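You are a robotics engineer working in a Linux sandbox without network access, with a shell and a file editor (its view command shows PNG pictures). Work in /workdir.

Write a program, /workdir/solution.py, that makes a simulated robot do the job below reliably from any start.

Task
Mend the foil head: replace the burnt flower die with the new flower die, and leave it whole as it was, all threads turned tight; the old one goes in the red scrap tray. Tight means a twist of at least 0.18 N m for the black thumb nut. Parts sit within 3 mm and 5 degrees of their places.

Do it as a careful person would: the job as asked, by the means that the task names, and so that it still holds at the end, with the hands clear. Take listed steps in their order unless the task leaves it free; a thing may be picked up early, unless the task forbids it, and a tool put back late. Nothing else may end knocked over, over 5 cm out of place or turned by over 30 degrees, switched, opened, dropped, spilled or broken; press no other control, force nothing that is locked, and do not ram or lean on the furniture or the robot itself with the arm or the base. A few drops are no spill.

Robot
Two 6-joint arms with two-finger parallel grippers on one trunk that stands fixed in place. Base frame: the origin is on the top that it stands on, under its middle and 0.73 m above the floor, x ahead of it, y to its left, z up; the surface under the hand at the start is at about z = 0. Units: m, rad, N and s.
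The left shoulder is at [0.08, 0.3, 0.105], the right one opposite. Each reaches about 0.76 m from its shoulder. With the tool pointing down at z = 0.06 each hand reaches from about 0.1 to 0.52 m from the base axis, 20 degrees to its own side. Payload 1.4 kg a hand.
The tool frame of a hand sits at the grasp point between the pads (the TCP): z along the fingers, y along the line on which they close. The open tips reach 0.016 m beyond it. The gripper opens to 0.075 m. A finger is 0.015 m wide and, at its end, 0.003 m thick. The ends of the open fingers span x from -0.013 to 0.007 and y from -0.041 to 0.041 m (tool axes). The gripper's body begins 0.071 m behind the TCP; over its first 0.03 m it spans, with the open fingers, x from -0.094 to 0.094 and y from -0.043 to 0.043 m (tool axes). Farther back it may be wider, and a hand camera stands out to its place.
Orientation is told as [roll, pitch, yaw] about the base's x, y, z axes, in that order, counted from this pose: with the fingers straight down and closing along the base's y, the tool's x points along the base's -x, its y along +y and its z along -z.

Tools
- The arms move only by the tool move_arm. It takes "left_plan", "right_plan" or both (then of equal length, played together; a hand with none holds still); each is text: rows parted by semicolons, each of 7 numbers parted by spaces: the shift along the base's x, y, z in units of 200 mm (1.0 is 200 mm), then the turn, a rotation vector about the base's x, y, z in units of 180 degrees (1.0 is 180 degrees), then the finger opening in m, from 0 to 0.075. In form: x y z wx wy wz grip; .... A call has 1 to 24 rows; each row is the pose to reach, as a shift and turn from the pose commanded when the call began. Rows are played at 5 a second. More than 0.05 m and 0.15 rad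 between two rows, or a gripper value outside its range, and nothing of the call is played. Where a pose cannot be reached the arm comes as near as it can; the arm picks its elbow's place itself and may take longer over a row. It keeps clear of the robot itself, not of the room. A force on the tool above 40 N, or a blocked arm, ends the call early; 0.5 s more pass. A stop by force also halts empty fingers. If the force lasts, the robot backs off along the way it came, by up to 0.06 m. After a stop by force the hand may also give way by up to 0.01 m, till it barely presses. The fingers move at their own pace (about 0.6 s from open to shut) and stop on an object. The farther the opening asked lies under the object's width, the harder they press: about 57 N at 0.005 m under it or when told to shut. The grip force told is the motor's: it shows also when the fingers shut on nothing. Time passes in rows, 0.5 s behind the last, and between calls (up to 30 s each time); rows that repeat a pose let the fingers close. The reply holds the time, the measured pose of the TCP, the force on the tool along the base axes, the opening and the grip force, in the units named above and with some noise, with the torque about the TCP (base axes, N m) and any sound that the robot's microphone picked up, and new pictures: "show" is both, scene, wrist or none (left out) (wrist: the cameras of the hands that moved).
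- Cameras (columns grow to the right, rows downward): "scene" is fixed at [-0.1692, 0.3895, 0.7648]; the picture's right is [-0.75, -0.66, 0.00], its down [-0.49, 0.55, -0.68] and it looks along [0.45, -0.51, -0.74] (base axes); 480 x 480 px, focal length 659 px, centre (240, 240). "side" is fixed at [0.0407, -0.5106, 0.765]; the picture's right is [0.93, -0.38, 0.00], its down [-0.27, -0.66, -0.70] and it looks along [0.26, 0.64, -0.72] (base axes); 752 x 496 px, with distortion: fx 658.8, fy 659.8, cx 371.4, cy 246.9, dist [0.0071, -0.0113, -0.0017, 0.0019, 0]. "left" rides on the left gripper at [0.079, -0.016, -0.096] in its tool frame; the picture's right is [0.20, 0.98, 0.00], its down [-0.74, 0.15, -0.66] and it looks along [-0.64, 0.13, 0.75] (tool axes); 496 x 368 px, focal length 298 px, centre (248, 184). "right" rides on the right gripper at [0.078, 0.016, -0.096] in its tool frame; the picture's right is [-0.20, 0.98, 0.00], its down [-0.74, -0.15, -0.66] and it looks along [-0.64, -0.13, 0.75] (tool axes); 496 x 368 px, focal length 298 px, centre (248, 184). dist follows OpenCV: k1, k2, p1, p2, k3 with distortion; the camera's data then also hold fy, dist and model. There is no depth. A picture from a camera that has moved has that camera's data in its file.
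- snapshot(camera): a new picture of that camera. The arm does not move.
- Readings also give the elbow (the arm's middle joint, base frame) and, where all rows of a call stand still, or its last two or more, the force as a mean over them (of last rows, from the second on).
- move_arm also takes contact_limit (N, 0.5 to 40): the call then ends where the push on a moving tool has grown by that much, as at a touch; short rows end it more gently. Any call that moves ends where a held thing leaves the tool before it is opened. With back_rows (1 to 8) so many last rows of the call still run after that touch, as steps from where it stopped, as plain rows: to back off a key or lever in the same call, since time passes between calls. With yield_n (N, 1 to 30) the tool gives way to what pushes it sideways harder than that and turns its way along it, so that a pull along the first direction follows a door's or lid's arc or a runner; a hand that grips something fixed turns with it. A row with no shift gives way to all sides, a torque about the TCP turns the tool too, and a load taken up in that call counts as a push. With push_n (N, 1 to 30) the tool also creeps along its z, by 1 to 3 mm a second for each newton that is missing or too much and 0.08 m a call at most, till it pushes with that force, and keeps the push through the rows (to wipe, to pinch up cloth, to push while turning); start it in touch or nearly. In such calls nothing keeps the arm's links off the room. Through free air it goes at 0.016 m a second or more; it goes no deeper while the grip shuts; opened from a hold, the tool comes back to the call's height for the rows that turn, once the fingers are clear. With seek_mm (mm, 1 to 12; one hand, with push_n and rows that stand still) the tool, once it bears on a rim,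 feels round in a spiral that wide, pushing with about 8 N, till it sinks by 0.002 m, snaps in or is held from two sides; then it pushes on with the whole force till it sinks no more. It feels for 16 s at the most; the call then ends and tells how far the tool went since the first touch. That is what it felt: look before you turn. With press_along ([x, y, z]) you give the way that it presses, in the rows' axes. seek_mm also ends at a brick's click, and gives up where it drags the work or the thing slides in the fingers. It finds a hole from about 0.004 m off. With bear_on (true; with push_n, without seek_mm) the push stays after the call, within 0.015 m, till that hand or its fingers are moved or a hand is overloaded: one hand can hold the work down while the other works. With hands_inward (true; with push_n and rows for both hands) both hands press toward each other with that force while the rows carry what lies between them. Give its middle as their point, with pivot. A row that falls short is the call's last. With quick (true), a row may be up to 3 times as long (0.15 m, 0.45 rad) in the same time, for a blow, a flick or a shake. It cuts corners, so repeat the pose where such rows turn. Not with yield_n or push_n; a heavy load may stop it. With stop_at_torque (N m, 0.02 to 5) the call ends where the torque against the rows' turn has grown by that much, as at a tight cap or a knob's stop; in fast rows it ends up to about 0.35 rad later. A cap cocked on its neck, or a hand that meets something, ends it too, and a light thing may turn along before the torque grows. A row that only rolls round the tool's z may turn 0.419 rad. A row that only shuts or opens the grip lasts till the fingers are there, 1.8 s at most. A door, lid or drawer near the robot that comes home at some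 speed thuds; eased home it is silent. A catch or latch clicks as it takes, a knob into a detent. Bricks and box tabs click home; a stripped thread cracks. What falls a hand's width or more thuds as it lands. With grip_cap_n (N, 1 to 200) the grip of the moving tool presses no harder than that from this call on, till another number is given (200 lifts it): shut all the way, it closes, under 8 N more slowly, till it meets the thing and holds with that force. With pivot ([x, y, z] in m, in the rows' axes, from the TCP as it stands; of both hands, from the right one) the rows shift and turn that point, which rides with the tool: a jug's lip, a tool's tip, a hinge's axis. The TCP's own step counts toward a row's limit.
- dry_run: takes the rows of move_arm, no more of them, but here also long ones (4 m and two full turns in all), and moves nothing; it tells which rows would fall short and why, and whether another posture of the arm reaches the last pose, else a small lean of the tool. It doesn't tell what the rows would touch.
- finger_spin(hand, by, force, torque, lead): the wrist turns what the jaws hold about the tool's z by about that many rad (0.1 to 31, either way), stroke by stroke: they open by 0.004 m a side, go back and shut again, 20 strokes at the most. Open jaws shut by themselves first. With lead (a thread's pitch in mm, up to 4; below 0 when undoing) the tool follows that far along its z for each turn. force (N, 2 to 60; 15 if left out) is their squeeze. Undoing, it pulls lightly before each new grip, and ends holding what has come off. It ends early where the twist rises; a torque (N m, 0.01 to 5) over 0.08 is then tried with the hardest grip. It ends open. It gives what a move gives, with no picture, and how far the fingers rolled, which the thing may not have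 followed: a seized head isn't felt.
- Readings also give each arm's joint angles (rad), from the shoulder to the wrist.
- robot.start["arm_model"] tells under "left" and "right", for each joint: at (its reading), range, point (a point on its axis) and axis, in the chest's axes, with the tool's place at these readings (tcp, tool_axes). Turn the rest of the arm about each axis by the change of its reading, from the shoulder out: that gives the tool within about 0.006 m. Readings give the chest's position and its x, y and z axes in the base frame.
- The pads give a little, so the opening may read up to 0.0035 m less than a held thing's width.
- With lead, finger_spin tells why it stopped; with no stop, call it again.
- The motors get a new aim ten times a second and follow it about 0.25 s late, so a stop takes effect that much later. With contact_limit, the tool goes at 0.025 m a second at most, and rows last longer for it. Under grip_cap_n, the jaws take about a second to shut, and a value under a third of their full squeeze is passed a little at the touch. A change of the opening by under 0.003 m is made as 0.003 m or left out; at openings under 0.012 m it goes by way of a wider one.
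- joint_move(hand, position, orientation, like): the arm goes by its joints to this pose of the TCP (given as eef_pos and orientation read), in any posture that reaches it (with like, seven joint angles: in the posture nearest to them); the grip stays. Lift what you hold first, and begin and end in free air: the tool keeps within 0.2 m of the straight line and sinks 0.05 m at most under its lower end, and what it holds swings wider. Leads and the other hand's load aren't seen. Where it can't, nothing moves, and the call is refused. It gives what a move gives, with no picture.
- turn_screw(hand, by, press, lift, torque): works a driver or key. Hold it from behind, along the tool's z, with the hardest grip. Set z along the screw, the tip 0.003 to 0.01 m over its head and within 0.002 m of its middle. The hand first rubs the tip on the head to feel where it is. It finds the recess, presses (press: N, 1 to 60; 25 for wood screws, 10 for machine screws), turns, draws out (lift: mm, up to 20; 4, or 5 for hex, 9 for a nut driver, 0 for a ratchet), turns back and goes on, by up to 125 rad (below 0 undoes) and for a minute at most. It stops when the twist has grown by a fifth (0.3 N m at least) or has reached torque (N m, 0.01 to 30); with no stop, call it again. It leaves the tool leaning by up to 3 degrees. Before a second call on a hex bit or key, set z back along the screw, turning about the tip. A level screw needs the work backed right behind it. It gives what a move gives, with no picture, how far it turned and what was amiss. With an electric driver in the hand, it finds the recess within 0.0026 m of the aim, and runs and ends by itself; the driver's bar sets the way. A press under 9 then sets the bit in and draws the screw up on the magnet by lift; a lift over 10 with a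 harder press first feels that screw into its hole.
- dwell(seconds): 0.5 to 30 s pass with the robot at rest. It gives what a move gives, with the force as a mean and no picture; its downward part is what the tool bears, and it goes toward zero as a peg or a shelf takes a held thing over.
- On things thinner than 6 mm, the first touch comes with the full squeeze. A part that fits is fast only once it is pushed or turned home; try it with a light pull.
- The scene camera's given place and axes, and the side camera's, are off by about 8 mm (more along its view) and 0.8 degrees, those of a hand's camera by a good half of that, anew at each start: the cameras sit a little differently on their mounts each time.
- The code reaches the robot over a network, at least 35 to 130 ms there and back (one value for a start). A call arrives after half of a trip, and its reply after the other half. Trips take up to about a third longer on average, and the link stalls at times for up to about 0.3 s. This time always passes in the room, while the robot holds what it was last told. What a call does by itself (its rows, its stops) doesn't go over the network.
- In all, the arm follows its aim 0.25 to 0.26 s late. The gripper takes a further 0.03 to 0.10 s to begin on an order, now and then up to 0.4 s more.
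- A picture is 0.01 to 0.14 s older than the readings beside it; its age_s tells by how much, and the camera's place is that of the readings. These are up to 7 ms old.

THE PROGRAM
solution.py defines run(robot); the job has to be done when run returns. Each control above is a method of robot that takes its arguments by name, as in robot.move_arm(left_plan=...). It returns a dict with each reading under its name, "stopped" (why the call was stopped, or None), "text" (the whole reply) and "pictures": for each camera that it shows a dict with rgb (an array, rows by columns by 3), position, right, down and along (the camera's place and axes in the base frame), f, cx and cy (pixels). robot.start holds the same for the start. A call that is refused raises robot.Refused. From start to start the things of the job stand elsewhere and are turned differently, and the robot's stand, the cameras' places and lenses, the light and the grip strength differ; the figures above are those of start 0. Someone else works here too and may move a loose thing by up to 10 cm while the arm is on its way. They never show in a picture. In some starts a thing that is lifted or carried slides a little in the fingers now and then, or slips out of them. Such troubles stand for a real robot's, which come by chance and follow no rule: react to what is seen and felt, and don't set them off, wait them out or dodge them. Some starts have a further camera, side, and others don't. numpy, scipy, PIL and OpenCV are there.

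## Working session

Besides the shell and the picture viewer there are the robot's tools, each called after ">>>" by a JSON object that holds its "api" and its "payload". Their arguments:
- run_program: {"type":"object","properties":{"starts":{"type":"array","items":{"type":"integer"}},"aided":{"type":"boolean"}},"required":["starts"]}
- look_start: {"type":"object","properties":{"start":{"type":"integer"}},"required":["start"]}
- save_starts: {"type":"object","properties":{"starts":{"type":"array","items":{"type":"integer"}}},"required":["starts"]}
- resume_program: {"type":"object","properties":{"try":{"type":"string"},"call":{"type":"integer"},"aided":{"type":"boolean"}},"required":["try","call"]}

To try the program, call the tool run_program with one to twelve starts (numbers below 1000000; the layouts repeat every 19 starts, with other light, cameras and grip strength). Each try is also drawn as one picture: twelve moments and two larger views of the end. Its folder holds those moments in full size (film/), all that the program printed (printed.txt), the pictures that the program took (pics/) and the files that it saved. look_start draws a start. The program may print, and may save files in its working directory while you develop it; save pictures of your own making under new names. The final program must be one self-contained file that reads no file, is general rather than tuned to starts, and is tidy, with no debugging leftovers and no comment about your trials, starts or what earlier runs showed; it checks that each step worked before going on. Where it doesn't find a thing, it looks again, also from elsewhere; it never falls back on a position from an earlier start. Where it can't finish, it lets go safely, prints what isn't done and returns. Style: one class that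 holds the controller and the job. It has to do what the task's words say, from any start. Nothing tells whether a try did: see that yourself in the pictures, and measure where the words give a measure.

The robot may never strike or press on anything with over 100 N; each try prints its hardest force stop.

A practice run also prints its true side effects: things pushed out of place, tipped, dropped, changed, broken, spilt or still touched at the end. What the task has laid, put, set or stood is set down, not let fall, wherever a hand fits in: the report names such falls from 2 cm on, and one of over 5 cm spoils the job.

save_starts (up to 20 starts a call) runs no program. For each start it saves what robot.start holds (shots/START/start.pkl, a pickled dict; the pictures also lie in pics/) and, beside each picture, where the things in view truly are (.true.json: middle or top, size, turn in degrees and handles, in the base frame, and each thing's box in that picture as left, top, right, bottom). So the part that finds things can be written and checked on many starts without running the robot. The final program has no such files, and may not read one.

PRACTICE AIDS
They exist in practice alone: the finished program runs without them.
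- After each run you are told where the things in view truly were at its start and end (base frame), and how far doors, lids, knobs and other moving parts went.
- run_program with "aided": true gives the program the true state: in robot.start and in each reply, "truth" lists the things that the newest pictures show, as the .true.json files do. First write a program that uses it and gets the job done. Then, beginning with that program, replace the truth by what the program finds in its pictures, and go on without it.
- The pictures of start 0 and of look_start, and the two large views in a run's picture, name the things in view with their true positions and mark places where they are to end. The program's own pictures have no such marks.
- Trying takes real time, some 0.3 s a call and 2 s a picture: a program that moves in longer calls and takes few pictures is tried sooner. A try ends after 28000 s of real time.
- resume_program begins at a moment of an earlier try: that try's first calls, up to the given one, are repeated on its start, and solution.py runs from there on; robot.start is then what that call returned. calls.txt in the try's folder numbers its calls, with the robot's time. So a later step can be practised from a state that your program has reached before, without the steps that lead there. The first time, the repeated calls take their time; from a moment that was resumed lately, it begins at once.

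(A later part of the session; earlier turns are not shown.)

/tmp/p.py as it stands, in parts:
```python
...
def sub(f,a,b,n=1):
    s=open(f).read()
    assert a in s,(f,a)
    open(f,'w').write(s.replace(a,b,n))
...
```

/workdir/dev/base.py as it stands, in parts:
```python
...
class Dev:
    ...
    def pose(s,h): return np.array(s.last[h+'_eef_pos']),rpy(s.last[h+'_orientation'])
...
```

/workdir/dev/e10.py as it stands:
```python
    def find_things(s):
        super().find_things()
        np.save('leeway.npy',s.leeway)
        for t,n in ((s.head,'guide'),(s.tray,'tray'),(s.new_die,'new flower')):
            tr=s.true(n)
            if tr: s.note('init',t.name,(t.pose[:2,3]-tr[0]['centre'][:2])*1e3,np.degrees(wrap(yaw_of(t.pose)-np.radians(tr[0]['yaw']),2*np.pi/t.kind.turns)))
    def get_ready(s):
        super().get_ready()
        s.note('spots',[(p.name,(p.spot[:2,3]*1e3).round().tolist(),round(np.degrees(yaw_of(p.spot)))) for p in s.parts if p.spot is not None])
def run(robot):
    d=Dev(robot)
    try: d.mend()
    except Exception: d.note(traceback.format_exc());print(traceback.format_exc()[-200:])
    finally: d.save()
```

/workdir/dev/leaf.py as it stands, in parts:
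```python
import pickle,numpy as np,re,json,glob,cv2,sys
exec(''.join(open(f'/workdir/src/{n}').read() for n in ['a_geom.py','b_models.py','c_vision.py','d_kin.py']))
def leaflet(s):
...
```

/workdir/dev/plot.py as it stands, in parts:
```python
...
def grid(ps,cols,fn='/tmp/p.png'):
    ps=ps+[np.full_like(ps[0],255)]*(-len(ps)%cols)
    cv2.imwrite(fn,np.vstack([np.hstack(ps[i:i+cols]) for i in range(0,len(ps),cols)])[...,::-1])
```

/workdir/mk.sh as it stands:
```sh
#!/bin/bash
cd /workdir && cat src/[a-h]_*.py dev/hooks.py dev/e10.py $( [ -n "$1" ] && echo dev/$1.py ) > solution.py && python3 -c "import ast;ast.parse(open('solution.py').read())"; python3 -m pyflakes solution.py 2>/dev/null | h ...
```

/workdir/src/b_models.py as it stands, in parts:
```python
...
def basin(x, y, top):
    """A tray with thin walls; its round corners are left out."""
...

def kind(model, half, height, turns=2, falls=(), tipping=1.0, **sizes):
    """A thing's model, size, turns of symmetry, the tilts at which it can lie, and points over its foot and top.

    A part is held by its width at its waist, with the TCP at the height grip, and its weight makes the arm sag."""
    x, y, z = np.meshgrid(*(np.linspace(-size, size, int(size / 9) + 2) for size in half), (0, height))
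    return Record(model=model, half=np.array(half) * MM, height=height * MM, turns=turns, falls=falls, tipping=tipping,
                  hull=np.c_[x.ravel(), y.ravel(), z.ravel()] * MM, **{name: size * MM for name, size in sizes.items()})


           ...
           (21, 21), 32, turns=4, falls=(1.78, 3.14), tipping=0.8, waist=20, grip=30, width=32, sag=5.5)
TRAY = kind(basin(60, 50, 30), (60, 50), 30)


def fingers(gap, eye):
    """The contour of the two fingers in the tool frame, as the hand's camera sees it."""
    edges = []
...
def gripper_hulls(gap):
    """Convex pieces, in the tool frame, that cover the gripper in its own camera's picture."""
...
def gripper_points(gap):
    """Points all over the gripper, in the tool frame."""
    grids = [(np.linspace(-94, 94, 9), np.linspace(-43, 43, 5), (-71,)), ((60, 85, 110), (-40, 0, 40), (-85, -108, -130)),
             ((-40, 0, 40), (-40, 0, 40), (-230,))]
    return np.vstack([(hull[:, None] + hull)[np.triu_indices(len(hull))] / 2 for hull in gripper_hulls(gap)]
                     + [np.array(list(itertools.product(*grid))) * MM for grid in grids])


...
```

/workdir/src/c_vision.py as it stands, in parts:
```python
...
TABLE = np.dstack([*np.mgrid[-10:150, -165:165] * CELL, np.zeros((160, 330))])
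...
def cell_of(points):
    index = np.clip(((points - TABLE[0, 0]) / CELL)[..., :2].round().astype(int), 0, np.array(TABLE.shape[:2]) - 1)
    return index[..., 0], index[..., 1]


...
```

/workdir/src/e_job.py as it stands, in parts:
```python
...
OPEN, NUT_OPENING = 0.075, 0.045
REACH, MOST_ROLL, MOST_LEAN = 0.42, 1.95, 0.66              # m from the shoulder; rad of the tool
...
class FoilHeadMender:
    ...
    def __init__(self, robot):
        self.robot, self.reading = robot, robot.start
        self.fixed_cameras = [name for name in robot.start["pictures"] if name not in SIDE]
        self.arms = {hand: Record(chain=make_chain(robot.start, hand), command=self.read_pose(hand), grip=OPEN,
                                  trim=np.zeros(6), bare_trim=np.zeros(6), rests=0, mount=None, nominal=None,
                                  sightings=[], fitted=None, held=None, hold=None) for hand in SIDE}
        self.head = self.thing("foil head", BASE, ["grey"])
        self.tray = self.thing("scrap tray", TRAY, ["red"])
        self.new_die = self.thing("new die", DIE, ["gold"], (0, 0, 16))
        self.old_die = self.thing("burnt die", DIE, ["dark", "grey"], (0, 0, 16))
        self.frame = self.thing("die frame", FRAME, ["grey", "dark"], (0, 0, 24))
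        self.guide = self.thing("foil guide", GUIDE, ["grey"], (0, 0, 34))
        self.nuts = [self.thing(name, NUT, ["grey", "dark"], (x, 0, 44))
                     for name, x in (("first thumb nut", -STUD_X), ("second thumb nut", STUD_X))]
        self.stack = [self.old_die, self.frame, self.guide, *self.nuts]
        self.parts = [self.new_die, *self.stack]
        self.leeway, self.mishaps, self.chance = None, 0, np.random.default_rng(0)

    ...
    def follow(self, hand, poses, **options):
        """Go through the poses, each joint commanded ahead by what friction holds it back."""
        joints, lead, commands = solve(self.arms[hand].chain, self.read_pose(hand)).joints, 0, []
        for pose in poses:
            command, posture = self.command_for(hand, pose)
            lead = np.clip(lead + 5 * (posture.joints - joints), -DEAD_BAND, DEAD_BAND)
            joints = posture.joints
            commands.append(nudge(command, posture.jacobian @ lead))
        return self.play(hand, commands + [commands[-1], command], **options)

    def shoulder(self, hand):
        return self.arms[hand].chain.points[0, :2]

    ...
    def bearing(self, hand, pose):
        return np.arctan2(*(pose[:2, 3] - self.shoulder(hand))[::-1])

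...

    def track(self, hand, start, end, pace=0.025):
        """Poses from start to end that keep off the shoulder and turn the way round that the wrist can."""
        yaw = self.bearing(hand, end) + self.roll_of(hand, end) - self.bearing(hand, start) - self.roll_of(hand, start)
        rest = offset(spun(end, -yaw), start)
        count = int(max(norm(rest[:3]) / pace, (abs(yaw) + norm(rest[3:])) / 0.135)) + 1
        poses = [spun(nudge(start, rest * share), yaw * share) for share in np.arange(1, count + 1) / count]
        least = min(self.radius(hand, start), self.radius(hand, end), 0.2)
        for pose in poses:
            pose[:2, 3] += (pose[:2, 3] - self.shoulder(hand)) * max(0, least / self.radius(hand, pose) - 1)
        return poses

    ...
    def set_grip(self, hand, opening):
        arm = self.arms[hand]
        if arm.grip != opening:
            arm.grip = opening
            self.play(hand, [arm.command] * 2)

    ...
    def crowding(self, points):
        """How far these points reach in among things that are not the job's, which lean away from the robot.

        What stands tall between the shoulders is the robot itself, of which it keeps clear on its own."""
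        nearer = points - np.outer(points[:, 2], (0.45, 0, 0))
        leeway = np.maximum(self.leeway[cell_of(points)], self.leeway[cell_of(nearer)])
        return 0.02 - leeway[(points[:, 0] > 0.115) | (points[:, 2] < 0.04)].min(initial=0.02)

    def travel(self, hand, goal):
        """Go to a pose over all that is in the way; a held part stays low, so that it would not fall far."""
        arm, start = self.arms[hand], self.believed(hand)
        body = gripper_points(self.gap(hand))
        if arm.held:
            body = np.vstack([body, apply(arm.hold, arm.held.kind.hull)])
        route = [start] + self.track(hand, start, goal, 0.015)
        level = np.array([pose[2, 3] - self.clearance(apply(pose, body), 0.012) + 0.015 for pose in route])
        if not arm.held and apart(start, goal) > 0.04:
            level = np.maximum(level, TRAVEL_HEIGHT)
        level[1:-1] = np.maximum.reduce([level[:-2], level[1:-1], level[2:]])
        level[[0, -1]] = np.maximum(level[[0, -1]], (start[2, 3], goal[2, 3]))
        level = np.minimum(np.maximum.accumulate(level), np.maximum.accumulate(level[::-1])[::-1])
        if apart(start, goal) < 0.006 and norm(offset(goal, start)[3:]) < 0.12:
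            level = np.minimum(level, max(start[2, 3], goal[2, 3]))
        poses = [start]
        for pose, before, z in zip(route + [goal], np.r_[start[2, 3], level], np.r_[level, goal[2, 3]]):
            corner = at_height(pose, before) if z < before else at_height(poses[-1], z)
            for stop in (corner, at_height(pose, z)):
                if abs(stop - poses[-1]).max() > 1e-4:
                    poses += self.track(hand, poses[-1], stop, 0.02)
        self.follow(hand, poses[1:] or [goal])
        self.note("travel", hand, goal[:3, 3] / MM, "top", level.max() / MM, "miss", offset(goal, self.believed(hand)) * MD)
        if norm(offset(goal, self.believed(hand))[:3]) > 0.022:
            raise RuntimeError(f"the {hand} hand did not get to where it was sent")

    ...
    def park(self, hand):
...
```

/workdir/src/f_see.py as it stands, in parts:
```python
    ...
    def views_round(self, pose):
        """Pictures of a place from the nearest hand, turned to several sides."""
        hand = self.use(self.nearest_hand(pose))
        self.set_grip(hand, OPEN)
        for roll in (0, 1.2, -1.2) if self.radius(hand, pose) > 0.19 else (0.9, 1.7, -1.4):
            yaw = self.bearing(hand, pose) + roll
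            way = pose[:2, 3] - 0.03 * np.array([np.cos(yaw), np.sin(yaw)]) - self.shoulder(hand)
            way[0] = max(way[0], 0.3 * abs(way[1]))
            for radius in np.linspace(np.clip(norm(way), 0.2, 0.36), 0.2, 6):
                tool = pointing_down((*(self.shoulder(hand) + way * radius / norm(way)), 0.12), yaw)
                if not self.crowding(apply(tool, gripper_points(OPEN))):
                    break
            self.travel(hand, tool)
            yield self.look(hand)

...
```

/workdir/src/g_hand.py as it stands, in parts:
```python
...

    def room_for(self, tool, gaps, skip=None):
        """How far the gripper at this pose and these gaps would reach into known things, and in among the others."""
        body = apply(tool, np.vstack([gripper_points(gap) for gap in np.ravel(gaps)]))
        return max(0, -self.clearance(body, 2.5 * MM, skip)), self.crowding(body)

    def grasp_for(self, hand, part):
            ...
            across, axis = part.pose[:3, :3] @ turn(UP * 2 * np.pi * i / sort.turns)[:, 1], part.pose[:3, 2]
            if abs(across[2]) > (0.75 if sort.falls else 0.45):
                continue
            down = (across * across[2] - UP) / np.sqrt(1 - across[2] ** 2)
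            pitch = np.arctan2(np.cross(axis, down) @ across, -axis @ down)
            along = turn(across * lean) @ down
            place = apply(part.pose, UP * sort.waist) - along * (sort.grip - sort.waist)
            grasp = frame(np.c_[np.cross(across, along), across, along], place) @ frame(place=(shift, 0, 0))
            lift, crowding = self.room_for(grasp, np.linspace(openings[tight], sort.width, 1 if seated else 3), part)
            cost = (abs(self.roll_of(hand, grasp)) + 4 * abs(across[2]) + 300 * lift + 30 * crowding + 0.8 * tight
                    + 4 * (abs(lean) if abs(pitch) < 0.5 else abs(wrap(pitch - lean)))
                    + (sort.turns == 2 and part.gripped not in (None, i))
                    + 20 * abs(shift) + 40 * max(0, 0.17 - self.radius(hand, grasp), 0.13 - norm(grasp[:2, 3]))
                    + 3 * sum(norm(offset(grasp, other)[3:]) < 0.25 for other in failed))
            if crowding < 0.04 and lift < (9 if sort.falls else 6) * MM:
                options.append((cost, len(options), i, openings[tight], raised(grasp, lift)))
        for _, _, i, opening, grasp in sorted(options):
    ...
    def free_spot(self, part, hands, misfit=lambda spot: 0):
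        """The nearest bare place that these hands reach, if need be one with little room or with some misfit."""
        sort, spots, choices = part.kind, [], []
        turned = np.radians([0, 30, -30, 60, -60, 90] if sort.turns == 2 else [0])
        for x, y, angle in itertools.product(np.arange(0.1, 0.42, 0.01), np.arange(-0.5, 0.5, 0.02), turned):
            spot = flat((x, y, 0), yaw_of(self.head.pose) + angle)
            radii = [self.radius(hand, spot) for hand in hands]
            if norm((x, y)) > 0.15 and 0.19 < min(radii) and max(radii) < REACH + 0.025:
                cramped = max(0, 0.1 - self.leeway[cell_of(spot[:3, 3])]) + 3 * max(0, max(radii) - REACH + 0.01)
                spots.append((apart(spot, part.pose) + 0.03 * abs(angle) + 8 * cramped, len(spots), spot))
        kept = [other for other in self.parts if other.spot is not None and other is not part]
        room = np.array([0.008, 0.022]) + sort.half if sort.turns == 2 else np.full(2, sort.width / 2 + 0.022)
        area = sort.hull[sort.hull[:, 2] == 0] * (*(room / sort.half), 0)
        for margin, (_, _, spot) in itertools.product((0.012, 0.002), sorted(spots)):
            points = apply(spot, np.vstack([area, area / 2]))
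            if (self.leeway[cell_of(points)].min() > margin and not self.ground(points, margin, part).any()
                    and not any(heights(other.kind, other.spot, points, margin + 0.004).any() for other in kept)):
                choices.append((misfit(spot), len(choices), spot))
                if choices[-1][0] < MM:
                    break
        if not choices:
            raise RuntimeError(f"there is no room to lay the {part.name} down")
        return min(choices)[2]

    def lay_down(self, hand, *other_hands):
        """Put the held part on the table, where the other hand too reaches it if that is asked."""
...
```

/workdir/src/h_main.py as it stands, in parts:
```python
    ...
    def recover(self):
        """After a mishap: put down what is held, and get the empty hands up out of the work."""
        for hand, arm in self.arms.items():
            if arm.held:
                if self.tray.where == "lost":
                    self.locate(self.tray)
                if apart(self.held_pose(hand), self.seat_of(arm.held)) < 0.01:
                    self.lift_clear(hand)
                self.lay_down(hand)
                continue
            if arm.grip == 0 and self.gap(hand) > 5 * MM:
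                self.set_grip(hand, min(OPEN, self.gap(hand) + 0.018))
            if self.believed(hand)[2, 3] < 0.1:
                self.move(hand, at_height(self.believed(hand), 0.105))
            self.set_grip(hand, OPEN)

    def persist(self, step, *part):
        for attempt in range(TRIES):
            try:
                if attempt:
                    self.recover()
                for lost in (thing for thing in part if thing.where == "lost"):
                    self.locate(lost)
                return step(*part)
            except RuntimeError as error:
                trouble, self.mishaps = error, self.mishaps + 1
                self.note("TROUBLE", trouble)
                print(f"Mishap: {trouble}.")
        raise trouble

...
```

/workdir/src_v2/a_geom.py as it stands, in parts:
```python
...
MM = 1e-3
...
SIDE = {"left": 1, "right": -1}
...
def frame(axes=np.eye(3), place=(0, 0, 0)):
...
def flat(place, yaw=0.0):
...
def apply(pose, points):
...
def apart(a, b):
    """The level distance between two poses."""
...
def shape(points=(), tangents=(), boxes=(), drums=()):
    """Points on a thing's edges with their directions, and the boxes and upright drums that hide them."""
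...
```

```bash
cd /workdir/src; cat > /tmp/p4.py <<'EOF'
exec(open('/workdir/dev/p.py').read())
sub('b_models.py','''    grids = [(np.linspace(-94, 94, 9), np.linspace(-43, 43, 5), (-71,)), ((60, 85, 110), (-40, 0, 40), (-85, -108, -130)),
             ((-40, 0, 40), (-40, 0, 40), (-230,))]
    return np.vstack([(hull[:, None] + hull)[np.triu_indices(len(hull))] / 2 for hull in gripper_hulls(gap)]
                     + [np.array(list(itertools.product(*grid))) * MM for grid in grids])
''','''    return np.vstack([(hull[:, None] + hull)[np.triu_indices(len(hull))] / 2 for hull in gripper_hulls(gap)] + [BODY])
''')
sub('b_models.py','''TRAY = kind(basin(60, 50, 30), (60, 50), 30)
''','''TRAY = kind(basin(60, 50, 30), (60, 50), 30)
BODY = np.vstack([grid(np.linspace(-94, 94, 9), np.linspace(-43, 43, 5), [-71]),
                  grid((60, 85, 110), (-40, 0, 40), (-85, -108, -130))])
WRIST, MOTOR = frame(place=(-0.045, 0, -0.166)), grid((-30, 40, 75, 110), (-35, 0, 35), (-35, 35))
''')
sub('b_models.py','''    x, y, z = np.meshgrid(*(np.linspace(-size, size, int(size / 9) + 2) for size in half), (0, height))
    return Record(model=model, half=np.array(half) * MM, height=height * MM, turns=turns, falls=falls, tipping=tipping,
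                  hull=np.c_[x.ravel(), y.ravel(), z.ravel()] * MM, **{name: size * MM for name, size in sizes.items()})
''','''    hull = grid(*(np.linspace(-size, size, int(size / 9) + 2) for size in half), (0, height))
    return Record(model=model, half=np.array(half) * MM, height=height * MM, turns=turns, falls=falls, tipping=tipping,
                  hull=hull, **{name: size * MM for name, size in sizes.items()})
''')
sub('b_models.py','''def kind(model,''','''def grid(*coordinates):
    return np.array(list(itertools.product(*coordinates))) * MM


def kind(model,''')
sub('e_job.py','''self.leeway, self.mishaps, self.chance = None, 0, np.random.default_rng(0)''','''self.leeway, self.mishaps, self.chance = np.ones(TABLE.shape[:2]), 0, np.random.default_rng(0)''')
sub('e_job.py','''    def track(self, hand, start, end, pace=0.025):
        """Poses from start to end that keep off the shoulder and turn the way round that the wrist can."""
''','''    def track(self, hand, start, end, pace=0.025, bow=0.0):
        """Poses from start to end, bowed towards the robot but off its shoulder, turning the way that the wrist can."""
''')
sub('e_job.py','''        for pose in poses:
            pose[:2, 3] += (pose''','''        for i, pose in enumerate(poses):
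            pose[0, 3] -= bow * apart(start, end) * np.sin(np.pi * (i + 1) / count)
            pose[:2, 3] += (pose''')
sub('e_job.py','''    def travel(self, hand, goal):
        """Go to a pose over all that is in the way; a held part stays low, so that it would not fall far."""
''','''    def with_wrist(self, hand, tool, body):
        """These points of the tool frame, and those of the wrist's motor, which juts out away from the shoulder."""
        wrist = tool @ WRIST
        return np.vstack([apply(tool, body), apply(flat(wrist[:3, 3], self.bearing(hand, wrist)), MOTOR)])

    def travel(self, hand, goal):
        """Go to a pose over the known things and round the others; a held part stays low, so as not to fall far."""
''')
sub('e_job.py','''        route = [start] + self.track(hand, start, goal, 0.015)
''','''        route = min(([start] + self.track(hand, start, goal, 0.015, bow) for bow in (0, 0.12, 0.24, 0.36)),
                    key=lambda way: sum(self.crowding(self.with_wrist(hand, pose, body)) for pose in way))
''')
sub('f_see.py','''                if not self.crowding(apply(tool, gripper_points(OPEN))):''','''                if not self.room_for(hand, tool, OPEN)[1]:''')
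s=open('g_hand.py').read()
s=s.replace('self.room_for(','self.room_for(hand, ').replace('def room_for(self, tool','def room_for(self, hand, tool')
open('g_hand.py','w').write(s)
sub('g_hand.py','''        body = apply(tool, np.vstack([gripper_points(gap) for gap in np.ravel(gaps)]))''','''        body = self.with_wrist(hand, tool, np.vstack([gripper_points(gap) for gap in np.ravel(gaps)]))''')
sub('g_hand.py','''                cramped = max(0, 0.1 - self.leeway[cell_of(spot[:3, 3])]) + 3 * max(0, max(radii) - REACH + 0.01)
                spots.append((apart(spot, part.pose) + 0.03 * abs(angle) + 8 * cramped, len(spots), spot))
''','''                leeway = self.leeway[cell_of(np.linspace(part.pose[:3, 3], spot[:3, 3], 8)[3:])].min()
                cramped = max(0, 0.11 - leeway) + 2 * max(0, max(radii) - REACH + 0.01)
                spots.append((apart(spot, part.pose) + 0.03 * abs(angle) + 12 * cramped, len(spots), spot))
''')
sub('h_main.py','''        """After a mishap: put down what is held, and get the empty hands up out of the work."""''','''        """After a mishap: put down what is held, and get the hands up and away from the work."""''')
sub('h_main.py','''                self.lay_down(hand)
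                continue
''','''                self.lay_down(hand)
''')
sub('h_main.py','''            self.set_grip(hand, OPEN)

    def persist''','''            self.set_grip(hand, OPEN)
            self.park(hand)

    def persist''')
sub('h_main.py','''                self.recover()
                for hand in SIDE:
                    self.park(hand)
                return
''','''                return self.recover()
''')
EOF
python3 /tmp/p4.py; sed -n '/def recover/,$p' h_main.py; grep -n "hull\[" *.py; sed -n '/def get_ready/,/def lay_aside/p' h_main.py
```

```text
    def recover(self):
        """After a mishap: put down what is held, and get the hands up and away from the work."""
        for hand, arm in self.arms.items():
            if arm.held:
                if self.tray.where == "lost":
                    self.locate(self.tray)
                if apart(self.held_pose(hand), self.seat_of(arm.held)) < 0.01:
                    self.lift_clear(hand)
                self.lay_down(hand)
            if arm.grip == 0 and self.gap(hand) > 5 * MM:
                self.set_grip(hand, min(OPEN, self.gap(hand) + 0.018))
            if self.believed(hand)[2, 3] < 0.1:
                self.move(hand, at_height(self.believed(hand), 0.105))
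            self.set_grip(hand, OPEN)
            self.park(hand)

    def persist(self, step, *part):
        for attempt in range(TRIES):
            try:
                if attempt:
                    self.recover()
                for lost in (thing for thing in part if thing.where == "lost"):
                    self.locate(lost)
                return step(*part)
            except RuntimeError as error:
                trouble, self.mishaps = error, self.mishaps + 1
                self.note("TROUBLE", trouble)
                print(f"Mishap: {trouble}.")
        raise trouble

    def mend(self):
        steps = [("finding the head, the tray and the new die", self.get_ready)]
        steps += [(f"taking off the {part.name}", self.lay_aside, part) for part in (*self.nuts, self.guide, self.frame)]
        steps += [("putting the burnt die in the tray", self.scrap, self.old_die)]
        steps += [(f"fitting the {part.name}", self.build_in, part) for part in (self.new_die, *self.stack[1:])]
        try:
            while steps:
                self.persist(*steps[0][1:])
                steps.pop(0)
            print("Done: the head is whole with the new die, both nuts are tight, and the burnt die is in the tray.")
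        except RuntimeError as trouble:
            print(f"Given up, as {trouble}. Not done: {'; '.join(step[0] for step in steps)}.")
        self.withdraw()

    def withdraw(self):
        """End with both hands empty, open and clear. A part that finds no place is set on what is under it."""
        for attempt in range(4):
            try:
                for hand, arm in self.arms.items():
                    if arm.held and attempt > 1:
                        height = self.clearance(apply(self.held_pose(hand), arm.held.kind.hull), 0)
                        self.move(hand, raised(self.believed(hand), -height), 0.004)
                        self.let_go(hand, "lost")
                return self.recover()
            except RuntimeError as trouble:
                print(f"Mishap: {trouble}.")


b_models.py:87:    return np.vstack([(hull[:, None] + hull)[np.triu_indices(len(hull))] / 2 for hull in gripper_hulls(gap)] + [BODY])
b_models.py:106:        near = norm(points[..., None, :2] - hull[:, :2], axis=-1) < margin + 0.012
b_models.py:107:        return (near * hull[:, 2]).max(-1)
g_hand.py:65:            blocked = [np.mean(self.ground(hull + step, 0, part) > hull[:, 2] + 5 * MM) for step in path]
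g_hand.py:71:                if lift < max(8 * MM, hull[:, 2].mean() - 5 * MM) and crowding < 0.035:
g_hand.py:216:        area = sort.hull[sort.hull[:, 2] == 0] * (*(room / sort.half), 0)
    def get_ready(self):
        for hand, arm in self.arms.items():
            if arm.mount is None:
                self.calibrate_camera(hand)
                self.settle(hand, self.believed(hand))
                arm.trim = np.zeros(6)
        for thing in (self.head, self.tray, *self.parts):
            thing.where = "lost"
        self.find_things()
        if not all(self.hand_between(self.head.pose, thing.pose) for thing in (self.tray, self.new_die)):
            self.old_die.spot = self.free_spot(self.old_die, SIDE)
        for part in self.stack[1:]:
            part.spot = self.free_spot(part, [self.nearest_hand(part.pose)])

    def lay_aside(self, part):
```

```bash
cd /workdir; ./mk.sh e12
```

```text
(no output)
```

>>> {"api": "run_program", "payload": {"starts": [91,93,108,111,113,114,116,123]}}

```text
start 91: the program ran to its end; ended at 1475 s after 621 calls; force stops 0; side effects: none; picture: runs/040_start91/film.png
truly, at the start (base frame, m): new flower die middle [0.136, -0.128, 0.016], turned 165.0 degrees; black die frame middle [0.31, 0.02, 0.029], turned -90.0 degrees; silver foil guide middle [0.31, 0.02, 0.04], turned -90.0 degrees; black thumb nut middle [0.31, 0.084, 0.055], turned -90.0 degrees; black thumb nut middle [0.31, -0.044, 0.055], turned -90.0 degrees; burnt flower die middle [0.31, 0.02, 0.032], turned -90.0 degrees; scrap top [0.176, 0.199, 0.004], turned -99.0 degrees; red scrap tray middle [0.176, 0.199, 0.015], turned -99.0 degrees; white mouth seal middle [0.35, -0.545, 0.006], turned 90.0 degrees; foil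 head leaflet middle [0.5, -0.001, 0.133], turned -90.0 degrees; orange shoulder ring middle [0.255, -0.565, 0.007], turned 90.0 degrees; black liner cushion middle [0.255, -0.655, 0.01], turned 90.0 degrees
truly, at the end (base frame, m): new flower die middle [0.31, 0.02, 0.032], turned -180.0 degrees; black die frame middle [0.31, 0.02, 0.029], turned -90.0 degrees; silver foil guide middle [0.31, 0.02, 0.04], turned -90.0 degrees; black thumb nut middle [0.31, 0.084, 0.055], turned -21.0 degrees; black thumb nut middle [0.31, -0.044, 0.055], turned -15.0 degrees; burnt flower die middle [0.178, 0.2, 0.02], turned -9.0 degrees; scrap top [0.176, 0.199, 0.004], turned -99.0 degrees; red scrap tray middle [0.176, 0.199, 0.015], turned -99.0 degrees; orange shoulder ring middle [0.255, -0.565, 0.007], turned 90.0 degrees; white mouth seal middle [0.35, -0.545, 0.006], turned 90.0 degrees; silvered glass liner middle [0.365, -0.64, 0.078], turned 90.0 degrees; black liner cushion middle [0.255, -0.655, 0.01], turned 90.0 degrees; foil head leaflet middle [0.5, -0.001, 0.133], turned -90.0 degrees
Done

start 93: the program ran to its end; ended at 1664 s after 682 calls; force stops 0; side effects: none; picture: runs/040_start93/film.png
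truly, at the start (base frame, m): new flower die middle [0.198, -0.213, 0.016], turned -85.0 degrees; black die frame middle [0.26, -0.03, 0.029], turned -90.0 degrees; silver foil guide middle [0.26, -0.03, 0.04], turned -90.0 degrees; black thumb nut middle [0.26, 0.034, 0.055], turned -90.0 degrees; black thumb nut middle [0.26, -0.094, 0.055], turned -90.0 degrees; burnt flower die middle [0.26, -0.03, 0.032], turned -90.0 degrees; scrap top [0.269, 0.221, 0.004], turned -85.0 degrees; red scrap tray middle [0.269, 0.221, 0.015], turned -85.0 degrees; white mouth seal middle [0.3, -0.595, 0.006], turned 90.0 degrees; foil head leaflet middle [0.489, -0.03, 0.133], turned -105.0 degrees; orange shoulder ring middle [0.205, -0.615, 0.007], turned 90.0 degrees; silvered glass liner middle [0.315, -0.69, 0.078], turned 90.0 degrees
truly, at the end (base frame, m): new flower die middle [0.26, -0.03, 0.032], turned 0.0 degrees; black die frame middle [0.26, -0.03, 0.029], turned -90.0 degrees; silver foil guide middle [0.26, -0.031, 0.04], turned -90.0 degrees; black thumb nut middle [0.26, 0.034, 0.055], turned -22.0 degrees; black thumb nut middle [0.26, -0.094, 0.055], turned -16.0 degrees; burnt flower die middle [0.269, 0.224, 0.02], turned 5.0 degrees; scrap top [0.269, 0.221, 0.004], turned -85.0 degrees; red scrap tray middle [0.269, 0.221, 0.015], turned -85.0 degrees; white mouth seal middle [0.3, -0.595, 0.006], turned 90.0 degrees; orange shoulder ring middle [0.205, -0.615, 0.007], turned 90.0 degrees; foil head leaflet middle [0.489, -0.03, 0.133], turned -105.0 degrees; silvered glass liner middle [0.315, -0.69, 0.078], turned 90.0 degrees; black liner cushion middle [0.205, -0.705, 0.01], turned 90.0 degrees
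 second thumb nut slipped out of the fingers.  new die is not where it was.  new die slipped out of the fingers. Done

start 108: the program ran to its end; ended at 1468 s after 627 calls; force stops 0; side effects: none; picture: runs/040_start108/film.png
truly, at the start (base frame, m): new flower die middle [0.163, 0.147, 0.016], turned -36.0 degrees; black die frame middle [0.31, 0.07, 0.029], turned -90.0 degrees; silver foil guide middle [0.31, 0.07, 0.04], turned -90.0 degrees; black thumb nut middle [0.31, 0.134, 0.055], turned -90.0 degrees; black thumb nut middle [0.31, 0.006, 0.055], turned -90.0 degrees; burnt flower die middle [0.31, 0.07, 0.032], turned -90.0 degrees; scrap top [0.241, 0.268, 0.004], turned -65.0 degrees; red scrap tray middle [0.241, 0.268, 0.015], turned -65.0 degrees; foil head leaflet middle [0.485, 0.066, 0.133], turned -90.0 degrees; orange shoulder ring middle [0.255, -0.515, 0.007], turned 90.0 degrees
truly, at the end (base frame, m): new flower die middle [0.31, 0.07, 0.032], turned -90.0 degrees; black die frame middle [0.31, 0.071, 0.029], turned -90.0 degrees; silver foil guide middle [0.31, 0.07, 0.04], turned -90.0 degrees; black thumb nut middle [0.31, 0.134, 0.055], turned -21.0 degrees; black thumb nut middle [0.31, 0.006, 0.055], turned -92.0 degrees; burnt flower die middle [0.239, 0.269, 0.02], turned 25.0 degrees; scrap top [0.241, 0.268, 0.004], turned -65.0 degrees; red scrap tray middle [0.241, 0.268, 0.015], turned -65.0 degrees; orange shoulder ring middle [0.255, -0.515, 0.007], turned 90.0 degrees; white mouth seal middle [0.35, -0.495, 0.006], turned 90.0 degrees; silvered glass liner middle [0.365, -0.59, 0.078], turned 90.0 degrees; foil head leaflet middle [0.485, 0.066, 0.133], turned -90.0 degrees
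Done

start 111: the program ran to its end; ended at 1596 s after 627 calls; force stops 0; side effects: none; picture: runs/040_start111/film.png
truly, at the start (base frame, m): new flower die middle [0.216, -0.17, 0.016], turned -11.0 degrees; black die frame middle [0.26, 0.02, 0.029], turned -90.0 degrees; silver foil guide middle [0.26, 0.02, 0.04], turned -90.0 degrees; black thumb nut middle [0.26, 0.084, 0.055], turned -90.0 degrees; black thumb nut middle [0.26, -0.044, 0.055], turned -90.0 degrees; burnt flower die middle [0.26, 0.02, 0.032], turned -90.0 degrees; scrap top [0.162, -0.027, 0.004], turned 91.0 degrees; foil head leaflet middle [0.51, 0.099, 0.133], turned -101.0 degrees; white mouth seal middle [0.3, -0.545, 0.006], turned 90.0 degrees; orange shoulder ring middle [0.205, -0.565, 0.007], turned 90.0 degrees; silvered glass liner middle [0.315, -0.64, 0.078], turned 90.0 degrees; red scrap tray middle [0.162, -0.027, 0.015], turned 91.0 degrees
truly, at the end (base frame, m): new flower die middle [0.26, 0.02, 0.032], turned 0.0 degrees; black die frame middle [0.26, 0.02, 0.029], turned -90.0 degrees; silver foil guide middle [0.26, 0.02, 0.04], turned -90.0 degrees; black thumb nut middle [0.26, 0.084, 0.055], turned -32.0 degrees; black thumb nut middle [0.26, -0.044, 0.055], turned -28.0 degrees; burnt flower die middle [0.165, -0.033, 0.02], turned -90.0 degrees; scrap top [0.162, -0.027, 0.004], turned 91.0 degrees; white mouth seal middle [0.3, -0.545, 0.006], turned 90.0 degrees; orange shoulder ring middle [0.205, -0.565, 0.007], turned 90.0 degrees; silvered glass liner middle [0.315, -0.64, 0.078], turned 90.0 degrees; foil head leaflet middle [0.51, 0.099, 0.133], turned -101.0 degrees; red scrap tray middle [0.162, -0.027,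 0.015], turned 91.0 degrees; black liner cushion middle [0.205, -0.655, 0.01], turned 90.0 degrees
 foil guide does not sit in its place. Done

start 113: the program ran to its end; ended at 1550 s after 616 calls; force stops 0; side effects: none; picture: runs/040_start113/film.png
truly, at the start (base frame, m): new flower die middle [0.33, -0.122, 0.016], turned 37.0 degrees; black die frame middle [0.26, 0.02, 0.029], turned -90.0 degrees; silver foil guide middle [0.26, 0.02, 0.04], turned -90.0 degrees; black thumb nut middle [0.26, 0.084, 0.055], turned -90.0 degrees; black thumb nut middle [0.26, -0.044, 0.055], turned -90.0 degrees; burnt flower die middle [0.26, 0.02, 0.032], turned -90.0 degrees; scrap top [0.133, 0.163, 0.004], turned -122.0 degrees; white mouth seal middle [0.3, -0.545, 0.006], turned 90.0 degrees; foil head leaflet middle [0.504, -0.093, 0.133], turned -98.0 degrees; orange shoulder ring middle [0.205, -0.565, 0.007], turned 90.0 degrees; red scrap tray middle [0.133, 0.163, 0.015], turned -122.0 degrees; silvered glass liner middle [0.315, -0.64, 0.078], turned 90.0 degrees
truly, at the end (base frame, m): new flower die middle [0.26, 0.02, 0.032], turned 90.0 degrees; black die frame middle [0.26, 0.02, 0.029], turned -90.0 degrees; silver foil guide middle [0.26, 0.021, 0.04], turned -90.0 degrees; black thumb nut middle [0.26, 0.084, 0.055], turned -16.0 degrees; black thumb nut middle [0.26, -0.044, 0.055], turned -19.0 degrees; burnt flower die middle [0.134, 0.163, 0.02], turned -33.0 degrees; scrap top [0.132, 0.163, 0.004], turned -122.0 degrees; red scrap tray middle [0.132, 0.163, 0.015], turned -122.0 degrees; white mouth seal middle [0.3, -0.545, 0.006], turned 90.0 degrees; orange shoulder ring middle [0.205, -0.565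, 0.007], turned 90.0 degrees; silvered glass liner middle [0.315, -0.64, 0.078], turned 90.0 degrees; foil head leaflet middle [0.504, -0.093, 0.133], turned -98.0 degrees; black liner cushion middle [0.205, -0.655, 0.01], turned 90.0 degrees
 new die does not sit in its place. Done

start 114: the program ran to its end; ended at 1542 s after 597 calls; force stops 0; side effects: none; picture: runs/040_start114/film.png
truly, at the start (base frame, m): new flower die middle [0.29, -0.158, 0.016], turned -148.0 degrees; black die frame middle [0.31, 0.02, 0.029], turned -90.0 degrees; silver foil guide middle [0.31, 0.02, 0.04], turned -90.0 degrees; black thumb nut middle [0.31, 0.084, 0.055], turned -90.0 degrees; black thumb nut middle [0.31, -0.044, 0.055], turned -90.0 degrees; burnt flower die middle [0.31, 0.02, 0.032], turned -90.0 degrees; scrap top [0.27, 0.242, 0.004], turned -113.0 degrees; red scrap tray middle [0.27, 0.242, 0.015], turned -113.0 degrees; foil head leaflet middle [0.531, 0.109, 0.133], turned -82.0 degrees; orange shoulder ring middle [0.255, -0.565, 0.007], turned 90.0 degrees; silvered glass liner middle [0.365, -0.64, 0.078], turned 90.0 degrees; black liner cushion middle [0.255, -0.655, 0.01], turned 90.0 degrees
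truly, at the end (base frame, m): new flower die middle [0.31, 0.02, 0.032], turned -90.0 degrees; black die frame middle [0.31, 0.02, 0.029], turned -90.0 degrees; silver foil guide middle [0.31, 0.02, 0.04], turned -90.0 degrees; black thumb nut middle [0.31, 0.084, 0.055], turned -5.0 degrees; black thumb nut middle [0.31, -0.044, 0.055], turned -42.0 degrees; burnt flower die middle [0.27, 0.24, 0.02], turned -23.0 degrees; scrap top [0.27, 0.242, 0.004], turned -113.0 degrees; red scrap tray middle [0.27, 0.242, 0.015], turned -113.0 degrees; white mouth seal middle [0.35, -0.545, 0.006], turned 90.0 degrees; silvered glass liner middle [0.365, -0.64, 0.078], turned 90.0 degrees; foil head leaflet middle [0.531, 0.109, 0.133], turned -82.0 degrees; black liner cushion middle [0.255, -0.655, 0.01], turned 90.0 degrees
Done

start 116: the program ran to its end; ended at 1496 s after 585 calls; force stops 0; side effects: none; picture: runs/040_start116/film.png
truly, at the start (base frame, m): new flower die middle [0.174, -0.173, 0.016], turned -73.0 degrees; black die frame middle [0.31, -0.08, 0.029], turned -90.0 degrees; silver foil guide middle [0.31, -0.08, 0.04], turned -90.0 degrees; black thumb nut middle [0.31, -0.016, 0.055], turned -90.0 degrees; black thumb nut middle [0.31, -0.144, 0.055], turned -90.0 degrees; burnt flower die middle [0.31, -0.08, 0.032], turned -90.0 degrees; scrap top [0.167, 0.102, 0.004], turned -86.0 degrees; foil head leaflet middle [0.545, -0.065, 0.133], turned -91.0 degrees; red scrap tray middle [0.167, 0.102, 0.015], turned -86.0 degrees; white mouth seal middle [0.35, -0.645, 0.006], turned 90.0 degrees; orange shoulder ring middle [0.255, -0.665, 0.007], turned 90.0 degrees
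truly, at the end (base frame, m): new flower die middle [0.31, -0.08, 0.032], turned -90.0 degrees; black die frame middle [0.31, -0.08, 0.029], turned -90.0 degrees; silver foil guide middle [0.31, -0.08, 0.04], turned -90.0 degrees; black thumb nut middle [0.31, -0.016, 0.055], turned -33.0 degrees; black thumb nut middle [0.31, -0.144, 0.055], turned -1.0 degrees; burnt flower die middle [0.165, 0.101, 0.02], turned 4.0 degrees; scrap top [0.167, 0.102, 0.004], turned -86.0 degrees; red scrap tray middle [0.167, 0.102, 0.015], turned -86.0 degrees; white mouth seal middle [0.35, -0.645, 0.006], turned 90.0 degrees; orange shoulder ring middle [0.255, -0.665, 0.007], turned 90.0 degrees; foil head leaflet middle [0.545, -0.065, 0.133], turned -91.0 degrees; silvered glass liner middle [0.365, -0.74, 0.078], turned 90.0 degrees
Done

start 123: the program ran to its end; ended at 1455 s after 602 calls; force stops 0; side effects: none; picture: runs/040_start123/film.png
truly, at the start (base frame, m): new flower die middle [0.382, -0.137, 0.016], turned 27.0 degrees; black die frame middle [0.26, -0.13, 0.029], turned -90.0 degrees; silver foil guide middle [0.26, -0.13, 0.04], turned -90.0 degrees; black thumb nut middle [0.26, -0.066, 0.055], turned -90.0 degrees; black thumb nut middle [0.26, -0.194, 0.055], turned -90.0 degrees; burnt flower die middle [0.26, -0.13, 0.032], turned -90.0 degrees; scrap top [0.215, 0.124, 0.004], turned -60.0 degrees; red scrap tray middle [0.215, 0.124, 0.015], turned -60.0 degrees; foil head leaflet middle [0.552, -0.047, 0.133], turned -83.0 degrees
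truly, at the end (base frame, m): new flower die middle [0.26, -0.13, 0.032], turned 0.0 degrees; black die frame middle [0.26, -0.131, 0.029], turned -90.0 degrees; silver foil guide middle [0.26, -0.131, 0.04], turned -90.0 degrees; black thumb nut middle [0.26, -0.066, 0.055], turned -33.0 degrees; black thumb nut middle [0.26, -0.194, 0.055], turned -32.0 degrees; burnt flower die middle [0.213, 0.124, 0.02], turned 29.0 degrees; scrap top [0.215, 0.124, 0.004], turned -60.0 degrees; red scrap tray middle [0.215, 0.124, 0.015], turned -60.0 degrees; white mouth seal middle [0.3, -0.695, 0.006], turned 90.0 degrees; foil head leaflet middle [0.552, -0.047, 0.133], turned -83.0 degrees; orange shoulder ring middle [0.205, -0.715, 0.007], turned 90.0 degrees
Done
```

```bash
cd /workdir; python3 dev/leaf.py '040*'; grep -E "spots" runs/040*/notes.txt | sed -E "s/\.0//g; s/[(']//g; s/thumb //g" | cut -c6-200
```

```text
040_start108 [('45', 213, 'hand', 'left', (303, 129, 62)), ('45', 207, 'hand', 'left', (303, 129, 61))]
040_start111 [('42', 114, 'motor', 'right', (279, -160, 14)), ('43', 407, 'motor', 'right', (282, -159, 25))]
040_start113 [('22', 313, 'hand', 'right', (317, -121, 26)), ('25', 311, 'hand', 'right', (315, -123, 32))]
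040_start114 [('61', 366, 'motor', 'left', (297, 376, 21)), ('63', 368, 'motor', 'left', (298, 376, 20))]
040_start116 [('73', 503, 'hand', 'right', (318, -227, 39)), ('74', 205, 'motor', 'right', (321, -316, 33))]
040_start123 [('42', 309, 'motor', 'right', (369, -140, 27)), ('43', 307, 'motor', 'right', (369, -141, 32))]
040_start91 [('48', 225, 'motor', 'left', (287, 177, 16)), ('50', 153, 'hand', 'left', (306, 90, 66))]
040_start93 [('31', 118, 'motor', 'right', (263, -285, 38)), ('32', 470, 'motor', 'right', (258, -286, 35))]
040_start108/notes.txt:29 spots [die frame, [210, 0], 93), foil guide, [120, -100], 93), first nut, [260, 400], 93), second nut, [260, 480], 93)]
040_start111/notes.txt:30 spots [die frame, [250, 240], 88), foil guide, [350, 340], 88), first nut, [280, -160], 88), second nut, [170, 100], 88)]
040_start113/notes.txt:29 spots [die frame, [150, -80], 90), foil guide, [330, 180], 120), first nut, [250, -140], 90), second nut, [390, 260], 90)]
040_start114/notes.txt:31 spots [die frame, [200, 20], 90), foil guide, [290, 380], 150), first nut, [200, -120], 90), second nut, [120, 100], 90)]
040_start116/notes.txt:29 spots [die frame, [160, -60], 28), foil guide, [270, -260], 148), first nut, [260, -360], 88), second nut, [320, -380], 88)]
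040_start123/notes.txt:30 spots [burnt die, [180, -80], 87), die frame, [360, -280], 87), foil guide, [250, -340], 87), first nut, [350, -60], 87), second nut, [160, 0], 87)]
040_start91/notes.txt:30 spots [die frame, [200, 20], 92), foil guide, [270, 320], 122), first nut, [270, -140], 92), second nut, [290, 180], 92)]
040_start93/notes.txt:29 spots [die frame, [150, -80], 88), foil guide, [140, 100], 28), first nut, [230, -400], 88), second nut, [260, 340], 88)]
```

```bash
cd /workdir && cat dev/final.py && python3 dev/final.py && wc -l solution.py && python3 -c "import ast;ast.parse(open('solution.py').read())" && awk 'length>125{print FILENAME": "FNR": "length}' solution.py
```

```text
import glob,re,ast
text=''.join(open(f).read().rstrip('\n')+'\n'+('\n' if f.split('/')[-1][0] in 'efg' else '\n\n') for f in sorted(glob.glob('/workdir/src/[a-h]_*.py')))
lines=[l for l in text.split('\n') if not re.match(r'\s*self\.(note|show|tell|state)\(',l)]
text='\n'.join(lines)
text=re.sub(r'\n{4,}','\n\n\n',text).rstrip('\n')+'\n\n\ndef run(robot):\n    FoilHeadMender(robot).mend()\n'
ast.parse(text)
open('/workdir/solution.py','w').write(text)
print(len(text.split('\n')),'lines; longest',max(map(len,text.split('\n'))))
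1763 lines; longest 143
1762 solution.py
solution.py: 414: 126
solution.py: 1343: 143
```

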